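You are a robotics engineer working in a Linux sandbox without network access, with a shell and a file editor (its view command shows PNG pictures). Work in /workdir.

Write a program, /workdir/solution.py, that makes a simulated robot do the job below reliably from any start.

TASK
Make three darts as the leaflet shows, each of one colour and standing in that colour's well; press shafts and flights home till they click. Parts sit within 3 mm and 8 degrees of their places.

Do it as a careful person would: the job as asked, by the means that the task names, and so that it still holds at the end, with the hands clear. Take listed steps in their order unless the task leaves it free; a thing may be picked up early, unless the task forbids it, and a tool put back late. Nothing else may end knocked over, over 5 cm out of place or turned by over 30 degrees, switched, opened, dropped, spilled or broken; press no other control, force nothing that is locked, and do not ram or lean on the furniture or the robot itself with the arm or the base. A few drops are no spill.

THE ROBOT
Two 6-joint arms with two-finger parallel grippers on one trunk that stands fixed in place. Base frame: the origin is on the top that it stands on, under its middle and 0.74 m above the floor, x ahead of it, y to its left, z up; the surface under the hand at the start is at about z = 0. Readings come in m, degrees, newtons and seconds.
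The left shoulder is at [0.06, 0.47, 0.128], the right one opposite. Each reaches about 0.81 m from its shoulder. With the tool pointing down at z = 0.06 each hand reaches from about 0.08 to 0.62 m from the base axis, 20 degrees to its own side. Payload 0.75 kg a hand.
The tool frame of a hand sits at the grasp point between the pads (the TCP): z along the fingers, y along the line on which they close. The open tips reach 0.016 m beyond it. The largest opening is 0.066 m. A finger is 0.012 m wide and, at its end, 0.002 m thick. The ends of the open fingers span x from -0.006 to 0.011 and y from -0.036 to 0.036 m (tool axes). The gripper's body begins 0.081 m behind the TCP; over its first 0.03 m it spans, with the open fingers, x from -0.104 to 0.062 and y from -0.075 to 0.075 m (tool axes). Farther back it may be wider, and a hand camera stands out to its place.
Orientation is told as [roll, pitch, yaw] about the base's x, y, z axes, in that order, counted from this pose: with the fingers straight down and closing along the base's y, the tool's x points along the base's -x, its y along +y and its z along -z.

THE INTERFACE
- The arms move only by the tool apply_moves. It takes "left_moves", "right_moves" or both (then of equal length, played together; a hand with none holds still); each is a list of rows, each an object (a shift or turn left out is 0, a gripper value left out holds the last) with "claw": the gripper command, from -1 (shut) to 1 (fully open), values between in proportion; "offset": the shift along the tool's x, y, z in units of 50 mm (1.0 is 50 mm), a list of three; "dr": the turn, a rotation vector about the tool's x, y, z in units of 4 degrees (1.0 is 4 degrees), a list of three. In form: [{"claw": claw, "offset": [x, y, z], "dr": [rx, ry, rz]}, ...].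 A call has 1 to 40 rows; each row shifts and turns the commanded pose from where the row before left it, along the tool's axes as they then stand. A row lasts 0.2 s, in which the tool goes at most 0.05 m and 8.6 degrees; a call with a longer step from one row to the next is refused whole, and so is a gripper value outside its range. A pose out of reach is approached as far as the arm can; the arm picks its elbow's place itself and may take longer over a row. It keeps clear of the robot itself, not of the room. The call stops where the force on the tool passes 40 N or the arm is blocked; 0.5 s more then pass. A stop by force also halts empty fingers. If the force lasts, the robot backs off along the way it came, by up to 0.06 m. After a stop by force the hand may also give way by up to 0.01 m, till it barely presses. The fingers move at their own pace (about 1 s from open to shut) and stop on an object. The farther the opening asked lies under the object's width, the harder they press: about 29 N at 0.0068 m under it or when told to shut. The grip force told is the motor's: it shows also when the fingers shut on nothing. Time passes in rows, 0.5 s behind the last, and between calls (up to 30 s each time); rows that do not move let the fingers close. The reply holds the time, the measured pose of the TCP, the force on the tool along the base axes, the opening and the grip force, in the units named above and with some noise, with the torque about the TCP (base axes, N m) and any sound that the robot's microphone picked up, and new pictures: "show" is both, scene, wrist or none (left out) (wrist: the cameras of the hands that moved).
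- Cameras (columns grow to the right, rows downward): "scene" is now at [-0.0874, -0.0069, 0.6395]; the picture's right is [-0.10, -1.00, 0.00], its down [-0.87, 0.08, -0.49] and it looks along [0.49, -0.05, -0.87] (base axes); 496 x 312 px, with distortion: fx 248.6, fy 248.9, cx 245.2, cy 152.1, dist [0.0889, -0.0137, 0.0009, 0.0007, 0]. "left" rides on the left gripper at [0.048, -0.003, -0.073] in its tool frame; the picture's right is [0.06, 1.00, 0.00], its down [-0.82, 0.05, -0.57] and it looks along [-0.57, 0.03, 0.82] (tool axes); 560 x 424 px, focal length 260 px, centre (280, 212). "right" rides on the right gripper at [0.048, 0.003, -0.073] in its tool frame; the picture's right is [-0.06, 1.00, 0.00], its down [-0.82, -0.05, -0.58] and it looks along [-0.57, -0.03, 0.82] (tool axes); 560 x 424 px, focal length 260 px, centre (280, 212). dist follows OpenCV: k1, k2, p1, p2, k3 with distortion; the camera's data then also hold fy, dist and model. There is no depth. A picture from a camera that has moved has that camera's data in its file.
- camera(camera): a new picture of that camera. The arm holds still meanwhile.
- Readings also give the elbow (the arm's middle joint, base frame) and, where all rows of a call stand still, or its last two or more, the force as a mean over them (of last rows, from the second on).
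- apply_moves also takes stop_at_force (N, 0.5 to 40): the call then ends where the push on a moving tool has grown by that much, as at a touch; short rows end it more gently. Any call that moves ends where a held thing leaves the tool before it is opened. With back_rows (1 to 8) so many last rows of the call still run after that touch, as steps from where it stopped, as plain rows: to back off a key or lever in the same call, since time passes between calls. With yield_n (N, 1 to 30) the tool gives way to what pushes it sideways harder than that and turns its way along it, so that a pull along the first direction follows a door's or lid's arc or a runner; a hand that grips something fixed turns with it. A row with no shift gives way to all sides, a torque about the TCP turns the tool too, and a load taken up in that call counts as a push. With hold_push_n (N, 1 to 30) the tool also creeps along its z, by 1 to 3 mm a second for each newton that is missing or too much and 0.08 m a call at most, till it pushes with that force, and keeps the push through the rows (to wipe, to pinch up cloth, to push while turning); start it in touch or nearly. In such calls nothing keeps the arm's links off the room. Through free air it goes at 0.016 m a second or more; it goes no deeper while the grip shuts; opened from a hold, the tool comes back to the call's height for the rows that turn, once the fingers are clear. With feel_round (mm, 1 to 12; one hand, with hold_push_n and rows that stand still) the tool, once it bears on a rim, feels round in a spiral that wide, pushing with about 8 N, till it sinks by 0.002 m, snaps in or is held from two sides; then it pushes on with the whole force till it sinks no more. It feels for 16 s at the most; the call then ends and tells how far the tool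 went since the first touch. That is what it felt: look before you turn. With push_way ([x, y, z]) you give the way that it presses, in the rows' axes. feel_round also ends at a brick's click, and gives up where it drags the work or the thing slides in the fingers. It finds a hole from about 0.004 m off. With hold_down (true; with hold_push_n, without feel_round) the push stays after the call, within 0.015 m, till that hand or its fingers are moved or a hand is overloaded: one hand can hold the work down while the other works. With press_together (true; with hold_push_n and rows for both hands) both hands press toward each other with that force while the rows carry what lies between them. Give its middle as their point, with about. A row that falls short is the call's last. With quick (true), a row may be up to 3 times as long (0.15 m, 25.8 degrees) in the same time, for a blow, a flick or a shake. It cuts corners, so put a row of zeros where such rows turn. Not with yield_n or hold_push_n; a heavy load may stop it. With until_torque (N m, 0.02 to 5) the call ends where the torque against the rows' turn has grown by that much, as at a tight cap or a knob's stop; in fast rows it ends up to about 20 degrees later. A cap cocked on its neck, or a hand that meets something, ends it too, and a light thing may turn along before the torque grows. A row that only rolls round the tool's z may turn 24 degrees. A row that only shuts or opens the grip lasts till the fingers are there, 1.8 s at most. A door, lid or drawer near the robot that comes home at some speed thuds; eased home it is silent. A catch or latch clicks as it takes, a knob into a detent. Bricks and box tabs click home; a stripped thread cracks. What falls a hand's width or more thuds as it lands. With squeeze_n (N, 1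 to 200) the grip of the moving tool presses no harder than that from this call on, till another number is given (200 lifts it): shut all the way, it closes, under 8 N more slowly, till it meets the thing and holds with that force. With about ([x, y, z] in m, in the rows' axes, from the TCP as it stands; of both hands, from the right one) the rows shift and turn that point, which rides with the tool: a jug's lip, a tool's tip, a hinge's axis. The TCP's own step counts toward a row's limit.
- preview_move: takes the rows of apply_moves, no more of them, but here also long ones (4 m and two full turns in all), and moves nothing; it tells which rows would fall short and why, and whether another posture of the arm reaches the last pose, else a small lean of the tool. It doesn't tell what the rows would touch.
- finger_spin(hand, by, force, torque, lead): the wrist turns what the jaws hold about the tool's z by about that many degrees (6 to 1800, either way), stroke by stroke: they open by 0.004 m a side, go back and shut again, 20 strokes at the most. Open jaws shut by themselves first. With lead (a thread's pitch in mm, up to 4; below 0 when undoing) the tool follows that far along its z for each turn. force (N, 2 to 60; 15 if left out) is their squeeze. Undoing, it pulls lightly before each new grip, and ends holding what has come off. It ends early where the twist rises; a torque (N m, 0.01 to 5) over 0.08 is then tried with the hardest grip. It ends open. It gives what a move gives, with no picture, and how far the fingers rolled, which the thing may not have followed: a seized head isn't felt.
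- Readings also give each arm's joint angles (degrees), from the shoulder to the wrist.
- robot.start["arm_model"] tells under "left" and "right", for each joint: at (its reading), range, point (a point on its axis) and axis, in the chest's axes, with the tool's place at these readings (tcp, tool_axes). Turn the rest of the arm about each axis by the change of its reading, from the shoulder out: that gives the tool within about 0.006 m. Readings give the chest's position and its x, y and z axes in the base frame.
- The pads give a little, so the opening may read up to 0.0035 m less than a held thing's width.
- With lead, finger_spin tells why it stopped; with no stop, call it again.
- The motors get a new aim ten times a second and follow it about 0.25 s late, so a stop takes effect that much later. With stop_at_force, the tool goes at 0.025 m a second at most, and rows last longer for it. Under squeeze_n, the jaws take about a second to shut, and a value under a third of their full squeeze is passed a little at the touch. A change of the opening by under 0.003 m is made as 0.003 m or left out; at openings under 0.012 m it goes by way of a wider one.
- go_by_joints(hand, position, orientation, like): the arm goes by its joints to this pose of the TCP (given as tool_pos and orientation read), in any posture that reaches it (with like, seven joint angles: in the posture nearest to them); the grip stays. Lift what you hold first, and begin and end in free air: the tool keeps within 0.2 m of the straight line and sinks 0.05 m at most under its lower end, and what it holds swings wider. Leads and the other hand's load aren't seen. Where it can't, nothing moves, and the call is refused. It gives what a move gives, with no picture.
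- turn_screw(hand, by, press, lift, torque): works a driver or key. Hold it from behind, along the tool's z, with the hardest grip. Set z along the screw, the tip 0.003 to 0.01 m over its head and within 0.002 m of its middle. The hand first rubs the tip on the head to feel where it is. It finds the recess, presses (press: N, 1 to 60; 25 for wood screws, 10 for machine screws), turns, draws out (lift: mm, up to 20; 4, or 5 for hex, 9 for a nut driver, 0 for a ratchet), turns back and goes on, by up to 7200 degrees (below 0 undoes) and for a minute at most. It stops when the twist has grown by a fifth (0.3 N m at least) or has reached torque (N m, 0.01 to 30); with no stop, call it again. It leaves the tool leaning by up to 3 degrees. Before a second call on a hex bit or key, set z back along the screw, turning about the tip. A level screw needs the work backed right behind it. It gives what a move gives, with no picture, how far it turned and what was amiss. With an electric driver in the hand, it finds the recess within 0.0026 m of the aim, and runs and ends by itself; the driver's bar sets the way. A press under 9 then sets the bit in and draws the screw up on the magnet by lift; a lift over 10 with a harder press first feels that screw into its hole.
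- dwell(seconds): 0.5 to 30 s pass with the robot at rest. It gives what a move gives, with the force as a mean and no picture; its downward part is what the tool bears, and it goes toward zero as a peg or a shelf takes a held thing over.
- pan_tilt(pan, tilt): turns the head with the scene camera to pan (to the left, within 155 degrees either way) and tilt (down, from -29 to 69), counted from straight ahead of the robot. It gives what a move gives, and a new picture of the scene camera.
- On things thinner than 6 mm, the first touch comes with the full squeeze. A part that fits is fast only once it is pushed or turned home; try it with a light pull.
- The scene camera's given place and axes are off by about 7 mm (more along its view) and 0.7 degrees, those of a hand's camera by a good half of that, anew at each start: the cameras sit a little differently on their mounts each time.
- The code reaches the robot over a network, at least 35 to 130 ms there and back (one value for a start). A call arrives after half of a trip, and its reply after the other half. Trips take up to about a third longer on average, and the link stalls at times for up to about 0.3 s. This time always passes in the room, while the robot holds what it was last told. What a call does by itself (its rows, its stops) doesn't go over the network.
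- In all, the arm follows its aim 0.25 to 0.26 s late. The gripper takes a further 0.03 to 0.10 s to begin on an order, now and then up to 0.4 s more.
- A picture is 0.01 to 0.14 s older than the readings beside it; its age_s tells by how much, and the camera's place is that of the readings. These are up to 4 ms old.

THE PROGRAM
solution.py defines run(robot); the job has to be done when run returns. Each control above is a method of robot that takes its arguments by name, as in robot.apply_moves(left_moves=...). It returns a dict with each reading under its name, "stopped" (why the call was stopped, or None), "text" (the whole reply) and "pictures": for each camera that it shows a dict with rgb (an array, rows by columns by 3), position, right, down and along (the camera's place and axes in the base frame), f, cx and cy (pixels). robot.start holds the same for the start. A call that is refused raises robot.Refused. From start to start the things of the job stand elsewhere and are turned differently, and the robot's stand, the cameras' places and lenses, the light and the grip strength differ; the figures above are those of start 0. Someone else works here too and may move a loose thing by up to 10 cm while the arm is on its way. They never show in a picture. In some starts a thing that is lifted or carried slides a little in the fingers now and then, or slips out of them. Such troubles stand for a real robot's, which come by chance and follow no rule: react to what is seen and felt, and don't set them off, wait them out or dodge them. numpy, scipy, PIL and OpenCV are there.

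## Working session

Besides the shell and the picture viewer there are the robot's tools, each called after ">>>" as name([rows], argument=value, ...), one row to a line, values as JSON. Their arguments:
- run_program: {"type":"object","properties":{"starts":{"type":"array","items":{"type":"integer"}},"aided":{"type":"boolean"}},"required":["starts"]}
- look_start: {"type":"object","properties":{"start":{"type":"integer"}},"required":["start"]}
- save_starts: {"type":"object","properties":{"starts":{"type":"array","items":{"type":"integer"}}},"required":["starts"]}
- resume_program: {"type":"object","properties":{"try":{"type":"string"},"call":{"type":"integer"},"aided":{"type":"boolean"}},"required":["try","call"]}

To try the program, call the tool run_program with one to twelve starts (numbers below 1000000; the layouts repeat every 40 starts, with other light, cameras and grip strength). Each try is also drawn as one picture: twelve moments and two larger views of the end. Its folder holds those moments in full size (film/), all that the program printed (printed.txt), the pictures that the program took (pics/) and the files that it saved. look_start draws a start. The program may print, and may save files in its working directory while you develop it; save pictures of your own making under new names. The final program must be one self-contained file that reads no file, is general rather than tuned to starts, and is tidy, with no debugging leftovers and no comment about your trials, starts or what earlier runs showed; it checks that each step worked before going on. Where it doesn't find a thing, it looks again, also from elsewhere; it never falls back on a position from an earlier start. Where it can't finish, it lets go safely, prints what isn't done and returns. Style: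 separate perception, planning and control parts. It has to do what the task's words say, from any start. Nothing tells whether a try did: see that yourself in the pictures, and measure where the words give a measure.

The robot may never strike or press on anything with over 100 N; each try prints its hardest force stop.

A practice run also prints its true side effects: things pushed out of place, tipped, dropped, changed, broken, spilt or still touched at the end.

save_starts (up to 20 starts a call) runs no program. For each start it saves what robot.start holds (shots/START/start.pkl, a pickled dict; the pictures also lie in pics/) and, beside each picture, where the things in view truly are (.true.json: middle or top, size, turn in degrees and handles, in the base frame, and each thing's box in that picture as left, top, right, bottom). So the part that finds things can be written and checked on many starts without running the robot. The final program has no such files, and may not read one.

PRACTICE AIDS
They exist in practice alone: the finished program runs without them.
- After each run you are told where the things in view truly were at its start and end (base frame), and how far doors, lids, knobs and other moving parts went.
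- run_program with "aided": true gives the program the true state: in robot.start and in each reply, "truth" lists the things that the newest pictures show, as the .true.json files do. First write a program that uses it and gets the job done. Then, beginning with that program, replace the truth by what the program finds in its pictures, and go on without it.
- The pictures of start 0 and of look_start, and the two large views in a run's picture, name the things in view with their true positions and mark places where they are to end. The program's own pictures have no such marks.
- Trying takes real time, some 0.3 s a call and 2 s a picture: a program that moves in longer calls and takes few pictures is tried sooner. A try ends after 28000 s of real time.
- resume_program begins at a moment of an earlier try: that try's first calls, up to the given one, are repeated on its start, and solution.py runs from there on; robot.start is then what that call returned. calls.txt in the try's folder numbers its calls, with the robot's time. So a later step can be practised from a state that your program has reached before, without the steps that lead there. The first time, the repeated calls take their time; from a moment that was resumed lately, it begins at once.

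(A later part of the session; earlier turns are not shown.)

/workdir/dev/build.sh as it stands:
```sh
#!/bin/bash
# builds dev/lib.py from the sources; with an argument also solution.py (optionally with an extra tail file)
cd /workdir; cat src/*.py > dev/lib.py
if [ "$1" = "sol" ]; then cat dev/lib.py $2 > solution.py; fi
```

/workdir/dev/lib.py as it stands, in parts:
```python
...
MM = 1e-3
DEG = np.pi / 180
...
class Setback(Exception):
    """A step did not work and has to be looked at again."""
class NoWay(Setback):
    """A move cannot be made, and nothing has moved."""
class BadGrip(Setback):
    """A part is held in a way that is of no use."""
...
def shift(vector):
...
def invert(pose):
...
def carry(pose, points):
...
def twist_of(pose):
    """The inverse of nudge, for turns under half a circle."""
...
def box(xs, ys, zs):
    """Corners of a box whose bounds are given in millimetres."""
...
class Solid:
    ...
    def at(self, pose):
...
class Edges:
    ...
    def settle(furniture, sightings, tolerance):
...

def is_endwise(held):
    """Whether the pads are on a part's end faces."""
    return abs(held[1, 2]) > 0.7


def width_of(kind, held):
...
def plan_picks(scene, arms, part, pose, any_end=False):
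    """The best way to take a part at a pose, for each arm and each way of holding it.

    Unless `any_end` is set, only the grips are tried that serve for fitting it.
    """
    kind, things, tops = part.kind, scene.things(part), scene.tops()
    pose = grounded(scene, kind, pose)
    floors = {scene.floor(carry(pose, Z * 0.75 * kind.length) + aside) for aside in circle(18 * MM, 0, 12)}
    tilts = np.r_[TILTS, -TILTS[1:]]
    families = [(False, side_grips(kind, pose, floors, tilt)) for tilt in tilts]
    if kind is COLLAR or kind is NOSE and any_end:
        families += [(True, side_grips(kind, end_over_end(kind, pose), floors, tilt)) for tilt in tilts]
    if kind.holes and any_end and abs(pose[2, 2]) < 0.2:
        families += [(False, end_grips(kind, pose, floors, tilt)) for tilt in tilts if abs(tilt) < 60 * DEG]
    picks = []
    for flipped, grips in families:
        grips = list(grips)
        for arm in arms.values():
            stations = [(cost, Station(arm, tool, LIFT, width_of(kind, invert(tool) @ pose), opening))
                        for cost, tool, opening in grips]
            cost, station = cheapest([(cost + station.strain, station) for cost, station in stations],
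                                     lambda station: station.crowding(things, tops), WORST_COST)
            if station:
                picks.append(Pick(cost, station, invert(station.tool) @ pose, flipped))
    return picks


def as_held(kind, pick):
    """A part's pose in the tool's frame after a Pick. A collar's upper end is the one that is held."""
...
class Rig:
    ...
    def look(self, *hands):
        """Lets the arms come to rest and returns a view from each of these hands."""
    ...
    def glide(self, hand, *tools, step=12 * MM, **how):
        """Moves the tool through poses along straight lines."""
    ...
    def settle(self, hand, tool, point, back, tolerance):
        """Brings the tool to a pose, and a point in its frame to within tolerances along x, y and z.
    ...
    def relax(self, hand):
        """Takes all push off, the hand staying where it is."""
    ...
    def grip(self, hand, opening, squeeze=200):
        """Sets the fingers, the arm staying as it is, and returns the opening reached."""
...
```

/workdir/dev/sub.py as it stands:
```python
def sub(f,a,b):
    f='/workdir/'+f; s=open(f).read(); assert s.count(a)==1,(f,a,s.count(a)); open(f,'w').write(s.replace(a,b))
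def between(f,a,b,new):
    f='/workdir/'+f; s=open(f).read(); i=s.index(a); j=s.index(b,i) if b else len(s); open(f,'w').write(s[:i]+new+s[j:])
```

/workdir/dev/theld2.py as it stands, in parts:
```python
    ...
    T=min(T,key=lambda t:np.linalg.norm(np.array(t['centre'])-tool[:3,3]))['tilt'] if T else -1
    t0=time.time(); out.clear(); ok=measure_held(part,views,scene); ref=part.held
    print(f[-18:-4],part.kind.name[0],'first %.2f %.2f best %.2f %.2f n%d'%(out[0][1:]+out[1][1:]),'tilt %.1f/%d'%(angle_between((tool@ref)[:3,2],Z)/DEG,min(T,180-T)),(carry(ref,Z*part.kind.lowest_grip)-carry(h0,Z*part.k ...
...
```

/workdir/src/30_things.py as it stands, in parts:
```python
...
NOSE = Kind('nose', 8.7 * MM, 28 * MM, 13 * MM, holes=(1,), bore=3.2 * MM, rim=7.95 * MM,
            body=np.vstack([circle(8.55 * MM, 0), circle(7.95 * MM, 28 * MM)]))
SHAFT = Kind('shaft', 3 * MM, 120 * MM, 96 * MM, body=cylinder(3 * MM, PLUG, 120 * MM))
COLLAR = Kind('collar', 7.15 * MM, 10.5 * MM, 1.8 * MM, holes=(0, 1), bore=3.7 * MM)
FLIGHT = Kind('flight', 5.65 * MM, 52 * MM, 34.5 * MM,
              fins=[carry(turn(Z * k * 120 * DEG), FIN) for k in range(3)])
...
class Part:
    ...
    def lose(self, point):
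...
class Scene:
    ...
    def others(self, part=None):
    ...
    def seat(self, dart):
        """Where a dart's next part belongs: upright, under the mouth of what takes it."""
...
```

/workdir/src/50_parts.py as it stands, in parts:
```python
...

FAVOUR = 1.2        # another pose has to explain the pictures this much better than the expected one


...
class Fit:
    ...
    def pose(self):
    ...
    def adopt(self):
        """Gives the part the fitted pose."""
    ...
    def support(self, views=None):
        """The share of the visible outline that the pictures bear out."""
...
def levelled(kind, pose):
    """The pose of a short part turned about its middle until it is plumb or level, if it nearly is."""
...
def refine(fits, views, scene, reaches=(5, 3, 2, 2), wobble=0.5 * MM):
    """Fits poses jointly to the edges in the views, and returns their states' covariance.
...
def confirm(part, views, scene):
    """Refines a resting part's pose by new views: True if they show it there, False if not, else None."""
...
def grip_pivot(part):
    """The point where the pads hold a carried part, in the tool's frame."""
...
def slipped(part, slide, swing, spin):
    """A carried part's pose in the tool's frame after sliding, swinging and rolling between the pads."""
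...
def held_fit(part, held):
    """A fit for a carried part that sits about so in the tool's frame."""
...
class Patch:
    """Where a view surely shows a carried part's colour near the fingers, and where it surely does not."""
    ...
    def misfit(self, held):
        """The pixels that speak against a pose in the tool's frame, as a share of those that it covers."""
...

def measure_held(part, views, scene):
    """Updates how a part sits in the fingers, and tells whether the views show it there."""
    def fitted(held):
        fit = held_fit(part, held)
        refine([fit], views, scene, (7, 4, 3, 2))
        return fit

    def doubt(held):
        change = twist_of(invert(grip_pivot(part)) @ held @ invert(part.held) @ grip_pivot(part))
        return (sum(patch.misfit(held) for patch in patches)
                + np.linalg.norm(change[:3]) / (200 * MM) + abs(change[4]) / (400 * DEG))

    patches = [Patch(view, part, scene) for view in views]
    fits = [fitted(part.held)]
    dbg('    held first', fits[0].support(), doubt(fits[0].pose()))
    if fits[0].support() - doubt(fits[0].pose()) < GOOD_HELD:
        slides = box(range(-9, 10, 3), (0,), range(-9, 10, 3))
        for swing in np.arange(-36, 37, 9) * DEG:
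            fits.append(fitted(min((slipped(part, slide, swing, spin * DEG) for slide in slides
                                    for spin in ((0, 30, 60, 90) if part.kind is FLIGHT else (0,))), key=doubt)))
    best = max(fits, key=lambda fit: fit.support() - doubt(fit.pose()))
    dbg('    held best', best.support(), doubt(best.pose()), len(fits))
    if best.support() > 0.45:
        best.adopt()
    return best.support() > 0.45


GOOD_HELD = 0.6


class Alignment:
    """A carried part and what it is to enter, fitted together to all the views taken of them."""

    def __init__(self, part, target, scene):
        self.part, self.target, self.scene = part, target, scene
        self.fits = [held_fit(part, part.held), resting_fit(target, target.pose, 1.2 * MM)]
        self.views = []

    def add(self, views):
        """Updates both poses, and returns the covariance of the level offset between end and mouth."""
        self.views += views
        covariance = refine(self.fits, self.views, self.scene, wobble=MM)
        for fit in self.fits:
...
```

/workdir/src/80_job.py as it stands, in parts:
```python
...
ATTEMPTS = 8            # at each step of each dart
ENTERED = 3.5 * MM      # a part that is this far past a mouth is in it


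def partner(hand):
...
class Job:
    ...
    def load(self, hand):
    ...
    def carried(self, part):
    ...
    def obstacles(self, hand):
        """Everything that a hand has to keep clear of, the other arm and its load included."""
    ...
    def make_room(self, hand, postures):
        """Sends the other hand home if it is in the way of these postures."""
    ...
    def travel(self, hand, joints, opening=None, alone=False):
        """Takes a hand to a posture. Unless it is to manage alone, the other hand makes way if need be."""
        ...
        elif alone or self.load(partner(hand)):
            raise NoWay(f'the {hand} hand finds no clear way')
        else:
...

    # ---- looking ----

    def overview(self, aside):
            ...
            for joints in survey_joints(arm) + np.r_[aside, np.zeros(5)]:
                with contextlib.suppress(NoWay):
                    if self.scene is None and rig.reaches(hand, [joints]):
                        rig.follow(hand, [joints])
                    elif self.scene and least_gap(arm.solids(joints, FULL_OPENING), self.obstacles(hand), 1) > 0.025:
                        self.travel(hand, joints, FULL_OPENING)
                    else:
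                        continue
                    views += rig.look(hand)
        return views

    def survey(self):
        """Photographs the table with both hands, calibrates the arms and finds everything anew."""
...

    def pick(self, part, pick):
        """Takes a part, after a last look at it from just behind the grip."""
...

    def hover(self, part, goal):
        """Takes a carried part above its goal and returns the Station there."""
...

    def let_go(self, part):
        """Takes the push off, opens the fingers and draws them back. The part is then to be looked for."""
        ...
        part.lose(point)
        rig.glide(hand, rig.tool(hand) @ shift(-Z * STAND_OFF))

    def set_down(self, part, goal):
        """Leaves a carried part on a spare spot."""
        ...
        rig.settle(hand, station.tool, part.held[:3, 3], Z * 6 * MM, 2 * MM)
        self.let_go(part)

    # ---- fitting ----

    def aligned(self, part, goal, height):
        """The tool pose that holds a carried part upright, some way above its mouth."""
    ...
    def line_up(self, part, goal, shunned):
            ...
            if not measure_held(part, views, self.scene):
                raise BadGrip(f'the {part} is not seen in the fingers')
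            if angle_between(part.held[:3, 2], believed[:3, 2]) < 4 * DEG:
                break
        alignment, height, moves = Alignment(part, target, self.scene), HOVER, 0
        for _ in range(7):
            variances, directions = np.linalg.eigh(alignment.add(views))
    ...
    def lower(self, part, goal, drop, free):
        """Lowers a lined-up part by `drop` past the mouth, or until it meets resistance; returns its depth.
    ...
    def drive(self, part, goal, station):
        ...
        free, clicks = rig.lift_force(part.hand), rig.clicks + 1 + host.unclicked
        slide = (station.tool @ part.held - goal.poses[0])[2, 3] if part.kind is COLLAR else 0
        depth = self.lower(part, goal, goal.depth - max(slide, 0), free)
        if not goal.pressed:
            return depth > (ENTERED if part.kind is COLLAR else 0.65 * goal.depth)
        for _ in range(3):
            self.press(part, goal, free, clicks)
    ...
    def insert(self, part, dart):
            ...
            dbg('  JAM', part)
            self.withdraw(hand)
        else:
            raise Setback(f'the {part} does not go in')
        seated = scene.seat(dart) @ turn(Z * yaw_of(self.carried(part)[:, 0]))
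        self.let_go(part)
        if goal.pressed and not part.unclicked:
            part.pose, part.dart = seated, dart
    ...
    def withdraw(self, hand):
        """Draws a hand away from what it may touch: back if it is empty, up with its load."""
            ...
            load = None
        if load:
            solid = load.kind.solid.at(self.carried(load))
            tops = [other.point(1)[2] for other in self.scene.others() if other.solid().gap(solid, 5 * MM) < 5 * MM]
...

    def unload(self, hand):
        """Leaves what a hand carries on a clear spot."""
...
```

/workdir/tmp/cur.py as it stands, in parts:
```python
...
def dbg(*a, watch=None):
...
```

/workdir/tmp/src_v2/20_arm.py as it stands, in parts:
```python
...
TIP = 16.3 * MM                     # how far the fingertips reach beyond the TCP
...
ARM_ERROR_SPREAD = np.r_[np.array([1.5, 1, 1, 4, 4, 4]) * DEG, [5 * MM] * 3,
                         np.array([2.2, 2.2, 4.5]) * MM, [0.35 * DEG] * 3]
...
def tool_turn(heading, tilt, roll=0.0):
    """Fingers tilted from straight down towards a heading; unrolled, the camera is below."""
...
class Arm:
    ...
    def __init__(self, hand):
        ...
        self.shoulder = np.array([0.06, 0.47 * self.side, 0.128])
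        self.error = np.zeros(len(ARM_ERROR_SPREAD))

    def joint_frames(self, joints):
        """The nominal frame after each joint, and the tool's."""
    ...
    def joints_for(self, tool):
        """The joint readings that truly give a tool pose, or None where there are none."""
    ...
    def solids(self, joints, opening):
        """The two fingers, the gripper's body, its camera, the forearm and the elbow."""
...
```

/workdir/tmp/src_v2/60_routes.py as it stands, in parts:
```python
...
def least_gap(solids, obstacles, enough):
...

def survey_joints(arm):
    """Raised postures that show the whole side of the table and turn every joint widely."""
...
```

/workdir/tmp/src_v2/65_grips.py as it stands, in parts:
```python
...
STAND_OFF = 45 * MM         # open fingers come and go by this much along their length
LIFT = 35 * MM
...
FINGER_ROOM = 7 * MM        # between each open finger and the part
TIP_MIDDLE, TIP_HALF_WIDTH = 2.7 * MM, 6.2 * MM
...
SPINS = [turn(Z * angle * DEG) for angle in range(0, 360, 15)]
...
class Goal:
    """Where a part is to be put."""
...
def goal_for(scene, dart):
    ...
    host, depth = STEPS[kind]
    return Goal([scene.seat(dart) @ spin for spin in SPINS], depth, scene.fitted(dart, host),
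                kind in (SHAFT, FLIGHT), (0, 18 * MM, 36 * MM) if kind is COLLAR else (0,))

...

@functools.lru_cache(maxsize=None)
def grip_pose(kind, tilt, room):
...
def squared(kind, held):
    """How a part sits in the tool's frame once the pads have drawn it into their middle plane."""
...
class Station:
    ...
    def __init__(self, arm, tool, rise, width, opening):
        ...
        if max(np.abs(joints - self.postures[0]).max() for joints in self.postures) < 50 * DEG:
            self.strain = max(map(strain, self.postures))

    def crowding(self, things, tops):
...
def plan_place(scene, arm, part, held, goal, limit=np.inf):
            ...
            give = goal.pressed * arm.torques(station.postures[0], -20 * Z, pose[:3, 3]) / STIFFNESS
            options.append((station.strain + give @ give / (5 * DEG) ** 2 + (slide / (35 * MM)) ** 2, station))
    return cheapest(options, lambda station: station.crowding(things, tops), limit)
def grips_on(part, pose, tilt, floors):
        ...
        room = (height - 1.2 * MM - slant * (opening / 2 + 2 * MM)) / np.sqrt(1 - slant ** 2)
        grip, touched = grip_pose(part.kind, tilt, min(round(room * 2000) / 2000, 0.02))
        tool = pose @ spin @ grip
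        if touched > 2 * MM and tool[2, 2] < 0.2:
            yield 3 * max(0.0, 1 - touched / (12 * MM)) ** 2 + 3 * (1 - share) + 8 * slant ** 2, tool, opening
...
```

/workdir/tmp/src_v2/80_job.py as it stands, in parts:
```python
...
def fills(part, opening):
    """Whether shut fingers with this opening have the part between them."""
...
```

```bash
cd /workdir && cp -r src tmp/src_v3 && cat > tmp/e.py <<'EOF'
from sub import *
# ---- parts
sub('src/50_parts.py','''FAVOUR = 1.2        # another pose has to explain the pictures this much better than the expected one
''','''FAVOUR = 1.2        # another pose has to explain the pictures this much better than the expected one
''')
between('src/50_parts.py','def measure_held','class Alignment','''def measure_held(part, views, scene):
    """Updates how a part sits in the fingers, and tells whether the views show it there.

    If it does not sit about as believed, all the ways in which it may have slipped are tried.
    """
    def fitted(held):
        fit = held_fit(part, held)
        refine([fit], views, scene, (7, 4, 3, 2))
        return fit

    def doubt(held):
        change = twist_of(invert(grip_pivot(part)) @ held @ invert(part.held) @ grip_pivot(part))
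        return (sum(patch.misfit(held) for patch in patches)
                + np.linalg.norm(change[:3]) / (200 * MM) + abs(change[4]) / (200 * DEG))

    def merit(fit):
        return fit.support() - doubt(fit.pose()) + 0.08 * (fit is fits[0])

    patches = [Patch(view, part, scene) for view in views]
    fits = [fitted(part.held)]
    dbg('    held first', fits[0].support(), doubt(fits[0].pose()))
    if merit(fits[0]) < 0.68:
        slides = box(range(-9, 10, 3), (0,), range(-9, 10, 3))
        for swing in np.arange(-36, 37, 9) * DEG:
            fits.append(fitted(min((slipped(part, slide, swing, spin * DEG) for slide in slides
                                    for spin in ((0, 30, 60, 90) if part.kind is FLIGHT else (0,))), key=doubt)))
    best = max(fits, key=merit)
    dbg('    held best', best.support(), doubt(best.pose()), len(fits))
    if best.support() > 0.45:
        best.adopt()
    return best.support() > 0.45


''')
# ---- grips
between('src/65_grips.py','@functools.lru_cache','def is_endwise','''def purchase(kind, held):
    """The length of a part that the pads surely touch when it sits so in the tool's frame."""
    axis = carry(held, np.outer(np.arange(0, kind.length, 0.25 * MM), Z))
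    touched = []
    for error in (-1.5 * MM, 0, 1.5 * MM):
        x, _, z = (axis + np.cross(held[:3, 2], Y) * error).T
        touched.append(np.sum((z < TIP) & (np.abs(x - TIP_MIDDLE) < TIP_HALF_WIDTH + 0.15 * (TIP - z))))
    return np.mean(touched + [min(touched)]) * 0.25 * MM


@functools.lru_cache(maxsize=None)
def grip_pose(kind, tilt, room):
    """The purchase of the best grip on a part, and the tool's pose for it in the part's frame.

    The fingers lean by `tilt` from the part's axis and end within `room` beyond it.
    """
    farthest = min(8 * MM, room - TIP_HALF_WIDTH * abs(np.cos(tilt)))
    height = kind.lowest_grip + TIP_HALF_WIDTH * abs(np.sin(tilt))
    tools = [shift((np.sign(tilt) * beyond, 0, height)) @ tool_turn(0, tilt) @ shift((-TIP_MIDDLE, 0, -TIP))
             for beyond in np.linspace(min(farthest, 0), farthest, 9)]
    return max(((purchase(kind, invert(tool)), tool) for tool in tools), key=lambda option: option[0])


''')
sub('src/65_grips.py','grip, touched = grip_pose','touched, grip = grip_pose')
sub('src/65_grips.py','''    return Goal([scene.seat(dart) @ spin for spin in SPINS], depth, scene.fitted(dart, host),
                kind in (SHAFT, FLIGHT), (0, 18 * MM, 36 * MM) if kind is COLLAR else (0,))''',
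'''    slides = np.array({NOSE: (0, 2, 4), COLLAR: (0, 3, 18, 36)}.get(kind, (0,))) * MM
    return Goal([scene.seat(dart) @ spin for spin in SPINS], depth, scene.fitted(dart, host),
                kind in (SHAFT, FLIGHT), tuple(slides))''')
sub('src/65_grips.py','(slide / (35 * MM)) ** 2, station','slide and (3 * slide / goal.depth) ** 2), station')
sub('src/65_grips.py','options.append((station.strain + give @ give / (5 * DEG) ** 2 + slide and','options.append((station.strain + give @ give / (5 * DEG) ** 2 + (slide and')
sub('src/65_grips.py','''    tilts = np.r_[TILTS, -TILTS[1:]]''','''    tilts = [tilt for tilt in np.r_[TILTS, -TILTS[1:]] if kind is not FLIGHT or abs(tilt) < 80 * DEG]''')
sub('src/65_grips.py','''            self.strain = max(map(strain, self.postures))
''','''            self.strain = max(map(strain, self.postures)) + 4 * sum(
                np.abs(self.postures - other).max(1).min() < 10 * DEG for other in arm.barred)
''')
sub('src/20_arm.py','''        self.error = np.zeros(len(ARM_ERROR_SPREAD))
''','''        self.error = np.zeros(len(ARM_ERROR_SPREAD))
        self.barred = []        # postures to which it found no way
''')
sub('src/30_things.py','52 * MM, 34.5 * MM','52 * MM, 37 * MM')
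# ---- routes
sub('src/60_routes.py','''def survey_joints(arm):''','''def plan_retreat(arm, tool, opening, obstacles):
    """The tool's pose drawn back along the fingers, as far as it takes to get clear or as it can."""
    best = (-np.inf, tool)
    for back in np.array([20, 45, 65, 85, 105, 125]) * MM:
        joints = arm.joints_for(tool @ shift(-Z * back))
        if joints is None:
            break
        gap = least_gap(arm.solids(joints, opening), obstacles, 15 * MM)
        if back < 50 * MM or gap > best[0] + MM:
            best = (gap, tool @ shift(-Z * back))
        elif gap < best[0] - 3 * MM:
            break
    return best[1]


def survey_joints(arm):''')
# ---- job
J='src/80_job.py'
sub(J,'''            raise NoWay(f'the {hand} hand finds no clear way')''','''            self.arms[hand].barred.append(joints)
            raise NoWay(f'the {hand} hand finds no clear way')''')
sub(J,'''    # ---- looking ----
''','''    def retreat(self, hand):
        """Draws an empty hand back along its fingers."""
        rig = self.rig
        rig.glide(hand, plan_retreat(self.arms[hand], rig.tool(hand), rig.opening(hand), self.obstacles(hand)))

    # ---- looking ----
''')
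between(J,'    def pick(self','    def hover(','''    def reach_for(self, part, pick):
        """Brings the open fingers round a part, looking at it from just behind the grip and again in it.

        Returns the tool's pose that the grip calls for as the part was last seen.
        """
        rig, hand, tool = self.rig, pick.station.arm.hand, pick.station.tool
        self.make_room(hand, pick.station.postures)
        self.travel(hand, pick.station.postures[1], pick.station.openings[0])
        for looks, (leeway, twist) in enumerate(((12 * MM, 25 * DEG), (3 * MM, 10 * DEG), (3 * MM, 10 * DEG))):
            views = rig.look(hand)
            seen = confirm(part, views, self.scene)
            earlier, tool = tool, levelled(part.kind, part.pose) @ invert(pick.held)
            moved = np.linalg.norm(carry(tool, Z * TIP) - carry(earlier, Z * TIP))
            turned = np.linalg.norm(twist_of(invert(earlier) @ tool)[3:])
            miss = carry(invert(rig.tool(hand)) @ tool, Z * TIP) - Z * TIP
            dbg('  reach', seen, 'moved %.1f turned %.1f' % (moved / MM, turned / DEG), miss / MM, watch=(part, None, views) if looks else None)
            if seen is False or not (seen or looks) or moved > leeway or turned > twist:
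                part.lose(part.point(0.5))
                raise Setback(f'the {part} is not where it was')
            if looks == 2 or np.linalg.norm(miss) < 2 * MM:
                return tool
            if not looks:
                rig.glide(hand, tool @ shift(-Z * 12 * MM))
            rig.settle(hand, tool, Z * TIP, -tool[:3, 2] * 8 * MM, 1.2 * MM)

    def pick(self, part, pick):
        """Takes a part and lifts it."""
        rig, kind, hand = self.rig, part.kind, pick.station.arm.hand
        tool = self.reach_for(part, pick)
        held = squared(kind, invert(rig.tool(hand)) @ tool @ as_held(kind, pick))
        part.lose(part.point(0.5))
        opening = rig.grip(hand, 0)
        dbg('  grip', opening / MM, rig.reply[hand + '_grip_force'], 'purchase', purchase(kind, held) / MM)
        if not fills(kind, held, opening):
            rig.grip(hand, pick.station.openings[0])
            raise Setback(f'the fingers missed the {part}')
        part.hand, part.held = hand, held
        rig.glide(hand, shift(Z * LIFT) @ rig.tool(hand))

''')
sub(J,'''        rig.glide(hand, rig.tool(hand) @ shift(-Z * STAND_OFF))

    def set_down''','''        self.retreat(hand)

    def set_down''')
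sub(J,'''                raise BadGrip(f'the {part} is not seen in the fingers')
''','''                raise BadGrip(f'the {part} is not seen in the fingers')
            dbg('   purchase', purchase(part.kind, part.held) / MM)
            if goal.pressed and purchase(part.kind, part.held) < FIRM_PURCHASE:
                raise BadGrip(f'the {part} has slid to the edge of the pads')
''')
sub(J,'''ENTERED = 3.5 * MM      # a part that is this far past a mouth is in it
''','''ENTERED = 3.5 * MM      # a part that is this far past a mouth is in it
THREADED = 20 * MM      # a collar that is this far down its shaft can only go on down
''')
sub('src/65_grips.py','''TILTS = ''','''FIRM_PURCHASE = 5 * MM      # the least length of a part between the pads that will do for pressing it home
TILTS = ''')
sub('src/65_grips.py','''        if touched > 2 * MM and tool[2, 2] < 0.2:''','''        if touched > (2 * MM if kind.holes else FIRM_PURCHASE + 2 * MM) and tool[2, 2] < 0.2:''')
sub(J,'''        slide = (station.tool @ part.held - goal.poses[0])[2, 3] if part.kind is COLLAR else 0
        depth = self.lower(part, goal, goal.depth - max(slide, 0), free)
        if not goal.pressed:
            return depth > (ENTERED if part.kind is COLLAR else 0.65 * goal.depth)
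''','''        drop = goal.depth - np.clip((station.tool @ part.held - goal.poses[0])[2, 3], 0, max(goal.slides))
        depth = self.lower(part, goal, drop, free)
        if not goal.pressed:
            return depth > (ENTERED if part.kind is COLLAR else max(0.65 * drop, ENTERED + MM))
''')
sub(J,'''            self.withdraw(hand)
        else:
            raise Setback(f'the {part} does not go in')
''','''            self.withdraw(hand)
            if not part.hand:
                raise Setback(f'the {part} was pushed out of the fingers')
        else:
            raise BadGrip(f'the {part} does not go in')
''')
sub(J,'''        self.let_go(part)
        if goal.pressed and not part.unclicked:
            part.pose, part.dart = seated, dart
        else:
''','''        sure = not part.unclicked if goal.pressed else self.depth(part, goal) > THREADED
        self.release(part)
        if sure:
            part.pose, part.dart = seated, dart
        self.retreat(hand)
        if not sure:
''')
between(J,'    def let_go','    def set_down','''    def release(self, part):
        """Takes the push off and opens the fingers. The part then counts as missing until it is seen."""
        rig, hand, point = self.rig, part.hand, self.carried(part)[:3, 3]
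        rig.relax(hand)
        rig.grip(hand, width_of(part.kind, part.held) + FINGER_ROOM)
        part.lose(point)

''')
sub(J,'''2 * MM)
        self.let_go(part)
''','''2 * MM)
        self.release(part)
        self.retreat(hand)
''')
between(J,'''        if load:
            solid = load.kind''','    def unload','''        with contextlib.suppress(NoWay):
            if load:
                solid = load.kind.solid.at(self.carried(load))
                lowest = solid.points[:, 2].min()
                tops = [other.point(1)[2] for other in self.scene.others()
                        if other.solid().gap(solid, 5 * MM) < 5 * MM]
                rig.glide(hand, shift(Z * (max(tops + [lowest]) + 15 * MM - lowest)) @ rig.tool(hand))
            elif least_gap(rig.solids(hand), self.obstacles(hand), 15 * MM) < 15 * MM:
                self.retreat(hand)

''')
EOF
dev/py tmp/e.py && grep -n "slide and" src/65_grips.py && dev/build.sh && sed -i 's/ok=measure_held(part,views,scene); ref=part.held/ok=measure_held(part,views,scene); ref=part.held; out.append(purchase(part.kind,ref)\/MM)/; s/,end=. |.)/,"P%.1f"%out[-1],end=" |")/' dev/theld2.py && cd dev && ./py theld2.py COLLAR,FLIGHT,NOSE,SHAFT > ../tmp/o.txt; awk '{split($10,a,"/"); d=a[1]-a[2]; if (d<0) d=-d; if (d>3 || $0~/P[0-6]\./) print}' ../tmp/o.txt; wc -l ../tmp/o.txt; head -2 ../tmp/o.txt
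```

```text
169:            options.append((station.strain + give @ give / (5 * DEG) ** 2 + (slide and (3 * slide / goal.depth) ** 2), station))
26_start0_0380 c first 0.87 0.16 best 0.87 0.16 n1 tilt 8.9/6 [ 0.4  0.3 -0.9] 0.0s P6.6 |
26_start3_0471 c first 0.67 0.26 best 0.81 0.27 n10 tilt 3.7/1 [ 1.1 -0.   0.2] 0.2s P6.4 |
26_start6_0607 c first 0.86 0.15 best 0.86 0.15 n1 tilt 6.1/3 [ 0.4  0.1 -0.5] 0.0s P6.8 |
27_start3_0440 f first 0.40 0.43 best 0.82 0.33 n10 tilt 7.9/8 [ 3.5  0.5 10.3] 0.6s P0.0 |
27_start3_0445 f first 0.59 0.41 best 0.85 0.35 n10 tilt 16.2/17 [1.1 0.5 9.7] 0.6s P0.0 |
27_start5_0295 c first 0.95 0.18 best 0.95 0.18 n1 tilt 4.5/2 [ 1.3 -0.4 -3.1] 0.0s P6.0 |
27_start5_0380 c first 0.61 0.38 best 0.78 0.45 n10 tilt 28.8/40 [-0.   0.   3.3] 0.2s P5.9 |
27_start5_0408 c first 0.47 0.40 best 0.70 0.36 n10 tilt 17.3/32 [-0.9 -0.   0.1] 0.2s P6.4 |
27_start6_0130 n first 0.84 0.26 best 0.84 0.26 n10 tilt 4.2/3 [ 0.7 -0.1  0.5] 0.2s P6.3 |
101 ../tmp/o.txt
24_start7_0067 n first 0.82 0.15 best 0.82 0.15 n1 tilt 0.9/0 [-0.6 -0.1  0.2] 0.0s P15.2 |
24_start7_0093 n first 0.83 0.32 best 0.83 0.32 n10 tilt 7.5/3 [ 0.1 -0.2 -0.5] 0.2s P15.0 |
```

```bash
cd /workdir && cat > tmp/e.py <<'EOF'
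from sub import *
sub('src/65_grips.py','''            options.append((station.strain + give @ give / (5 * DEG) ** 2 + (slide and (3 * slide / goal.depth) ** 2), station))''',
'''            cost = station.strain + give @ give / (5 * DEG) ** 2 + (3 * slide / max(goal.depth, MM)) ** 2
            options.append((cost, station))''')
EOF
dev/py tmp/e.py; dev/build.sh; awk '{split($11,a,"/"); d=a[1]-a[2]; if (d<0) d=-d; if (d>3.5) print}' tmp/o.txt; cd dev; ./py tplan.py 2>&1 | tail -32 | cut -c1-220
```

```text
24_start7_0093 n first 0.83 0.32 best 0.83 0.32 n10 tilt 7.5/3 [ 0.1 -0.2 -0.5] 0.2s P15.0 |
26_start0_0345 c first 0.82 0.26 best 0.82 0.26 n10 tilt 10.0/6 [ 1.3  0.3 -3.6] 0.3s P10.5 |
26_start2_0255 c first 0.94 0.12 best 0.94 0.12 n1 tilt 6.6/3 [-1.3  0.1 -0.2] 0.0s P9.2 |
26_start2_0290 c first 0.64 0.17 best 0.64 0.17 n10 tilt 1.0/10 [ 3.3 -0.1 -2.6] 0.3s P10.5 |
27_start3_0115 n first 0.95 0.21 best 0.95 0.21 n1 tilt 4.5/0 [ 0.9 -0.2 -3.7] 0.0s P18.4 |
27_start3_0357 c first 0.82 0.23 best 0.82 0.23 n10 tilt 6.0/0 [ 0.6 -0.1  0.6] 0.2s P7.5 |
27_start3_0364 c first 0.80 0.19 best 0.80 0.19 n1 tilt 0.5/6 [ 0.3 -0.1 -0.3] 0.0s P7.2 |
27_start3_0454 f first 0.46 0.49 best 0.46 0.49 n10 tilt 5.0/30 [1.5 0.1 4.9] 0.6s P13.0 |
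27_start5_0380 c first 0.61 0.38 best 0.78 0.45 n10 tilt 28.8/40 [-0.   0.   3.3] 0.2s P5.9 |
27_start5_0408 c first 0.47 0.40 best 0.70 0.36 n10 tilt 17.3/32 [-0.9 -0.   0.1] 0.2s P6.4 |
```

```bash
cd /workdir/dev; cat tplan.py; cat tparts.py | head -30; ls ../runs | tr '\n' ' ' | cut -c1-1500
```

```text
from tparts import *
import lib
def main():
  for d in sys.argv[1:]:
    log,arms,views,sc=loadcal(d)
    for p,pose in zip(sc.parts,pickle.load(open(d+'/parts.pkl','rb'))): p.pose=pose
    print(d[-8:],end=' '); t=time.time()
    for kind in (NOSE,SHAFT,COLLAR,FLIGHT):
        for c in COLOURS[::-1]:
            p=[p for p in sc.parts if p.kind is kind and p.colour in (c,'brass') and not p.dart][0]
            g=goal_for(sc,c); cost,pk=plan_transfer(sc,p,plan_picks(sc,arms,p,p.pose),g)
            tag=c[0]+kind.name[0].upper()+('' if p.stands() else '_')
            if cost>FAIR_COST:
                de=plan_detour(sc,arms,p,g,min(cost-1.5,30)); tag+='[%.0f>D%s]'%(cost,de and '%.1f%s'%(de[0].cost,'E'*int(is_endwise(de[0].held))))
                if de: p.pose=de[1].poses[0]; cost,pk=plan_transfer(sc,p,plan_picks(sc,arms,p,p.pose),g)
            if pk:
                h=as_held(kind,pk); print('%s %s%.0f c%.1f|'%(tag,pk.station.arm.hand[0],np.arctan2(-h[0,2],-h[2,2])/DEG,cost),end=' ')
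            else: print(tag,'NONE|',end=' ')
            p.pose=g.poses[0]; p.dart=c
    print('%.0fs'%(time.time()-t))
if __name__=='__main__': main()
from tcal import *
def loadcal(d):
    log,arms,views=load(d); err,stand,boards=pickle.load(open(d+'/cal.pkl','rb'))
    for h in HANDS: arms[h].error=err[h]
    for v in views: v.place(arms)
    return log,arms,views,Scene(stand,boards)
def crop(v,solids,centre,R=30,S=4):
    c=v.project(centre)[0]; M=np.array([[S,0,(R-c[0])*S],[0,S,(R-c[1])*S]])
    t=cv2.warpAffine(v.image[...,::-1],M,(2*R*S,2*R*S),flags=cv2.INTER_CUBIC)
    for so in solids:
        p,_,_=visible_outline(v,so)
        for q in v.project(p)[0]: cv2.circle(t,tuple((M@np.r_[q,1]).round().astype(int).tolist()),1,(255,255,255),-1)
    return t
def sheet(tiles,n,f='tmp/m.png'):
    tiles=list(tiles)
    while len(tiles)%n: tiles.append(tiles[0]*0)
    cv2.imwrite('/workdir/'+f,np.vstack([np.hstack(tiles[i:i+n]) for i in range(0,len(tiles),n)]))
if __name__=='__main__':
  for d in sys.argv[1:]:
    log,arms,views,sc=loadcal(d); t=time.time(); find_parts(sc,views); t=time.time()-t
    T={}
    for r in log:
        for x in r['truth']: T[(x['name'],tuple(np.round(x['centre'],2)))]=x
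    G=[P[:2,3]-[x for x in T.values() if x['name']==n][0]['centre'][:2] for P,n in zip([sc.stand]+sc.boards,('dart stand','shaft board','flight board'))]
    pos=np.array([P[:2,3] for P in [sc.stand]+sc.boards])
    print(d[-8:],'%.1fs'%t,end=' ')
    for p in sc.parts:
        if p.pose is None: print('\n  MISSING',p); continue
        s=p.solid(); c=[x for x in T.values() if p.kind.name in x['name'] and p.colour in x['name']]
        e=min((s.centre-x['centre'] for x in c),key=np.linalg.norm) if p.kind is not FLIGHT else min((p.point(0.5)-x['centre'] for x in c),key=np.linalg.norm)
002_start1 004_start1 005_start1 005_start2 005_start4 006_start1 007_start1 008_start1 009_start1 010_start1 011_start0 012_start0 012_start2 013_start0 014_start0 015_start0 015_start10 015_start11 015_start2 015_start3 015_start5 015_start6 015_start7 015_start8 015_start9 016_start7 017_start7 018_start7 019_start7 020_start7 021_start7 022_start7 023_start7 024_start7 025_start7 026_start0 026_start2 026_start3 026_start6 027_start2 027_start3 027_start5 027_start6 
```

```bash
cd /workdir/dev; ./py tplan.py ../runs/015_start{0,2,3,5,6,7,8,9,10,11} 2>&1 | cut -c1-260; cd ..; dev/build.sh sol dev/tail.py
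```

```text
5_start0 gN l24 c0.1| bN l0 c0.0| rN l0 c0.0| gS l24 c0.7| bS l12 c0.4| rS l0 c0.3| gC r0 c2.2| bC_[7>D3.7] r90 c2.9| rC r24 c2.4| gF_ r54 c3.2| bF_ l-44 c2.6| rF_[9>D0.2] r44 c2.4| 12s
5_start2 gN r24 c0.0| bN_[8>D1.5] l64 c4.5| rN r24 c0.0| gS l24 c0.7| bS l12 c0.4| rS l0 c0.2| gC r34 c2.0| bC r0 c2.2| rC r12 c2.4| gF_ r-44 c2.5| bF_ r44 c2.3| rF_[17>D0.0] r44 c2.0| 13s
5_start3 gN_[inf>D0.0] l64 c5.3| bN l-12 c0.0| rN l0 c0.0| gS l24 c0.7| bS l12 c0.4| rS l0 c0.3| gC r0 c2.2| bC_ r76 c1.9| rC r24 c2.4| gF_ r-76 c6.0| bF_ r-34 c2.2| rF_ r54 c3.1| 9s
5_start5 gN l-24 c0.0| bN l0 c0.0| rN r12 c0.0| gS l24 c0.7| bS l12 c0.4| rS l0 c0.2| gC r44 c1.7| bC r0 c2.2| rC l44 c1.6| gF_[8>D1.4] r-76 c5.9| bF_[16>D0.7] r54 c4.9| rF_ r-44 c2.5| 12s
5_start6 gN l24 c0.0| bN_[inf>D1.6E] l64 c3.4| rN l0 c0.0| gS l34 c1.1| bS l12 c0.4| rS l0 c0.3| gC_ r90 c6.3| bC r0 c2.3| rC r24 c2.4| gF_ l-44 c4.8| bF_ r-64 c5.2| rF_[inf>D1.2] r-54 c7.4| 8s
5_start7 gN r0 c0.0| bN l44 c3.1| rN l0 c0.0| gS l24 c0.8| bS l12 c0.4| rS l0 c0.2| gC_ r64 c1.9| bC r12 c2.3| rC l0 c2.2| gF_ r54 c3.9| bF_ r-64 c5.4| rF_[13>D0.0] r44 c2.0| 11s
5_start8 gN l24 c0.2| bN l-12 c0.0| rN l0 c0.0| gS l24 c0.9| bS l12 c0.4| rS l0 c0.3| gC r44 c1.6| bC r0 c2.2| rC r24 c2.4| gF_ r54 c3.3| bF_ r-54 c4.2| rF_ r-44 c3.3| 11s
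5_start9 gN r-12 c0.0| bN l-12 c0.0| rN l24 c0.0| gS l34 c1.0| bS l12 c0.5| rS l0 c0.3| gC_ r64 c3.0| bC r0 c2.2| rC r24 c2.6| gF_ r-64 c6.2| bF_ l-54 c5.8| rF_ r44 c1.9| 9s
_start10 gN l24 c0.0| bN r0 c0.0| rN l-24 c0.0| gS l34 c1.0| bS l12 c0.5| rS l0 c0.3| gC r44 c1.6| bC r0 c2.2| rC r24 c2.4| gF_ r-44 c2.8| bF_[9>D0.3] r-64 c7.2| rF_ l-34 c3.0| 10s
_start11 gN l-24 c0.0| bN_ l64 c2.7| rN l0 c0.0| gS l24 c0.7| bS l12 c0.4| rS l0 c0.3| gC r44 c1.9| bC r0 c2.2| rC r24 c2.4| gF_ r-54 c4.1| bF_ r-44 c2.8| rF_ r54 c4.1| 10s
```

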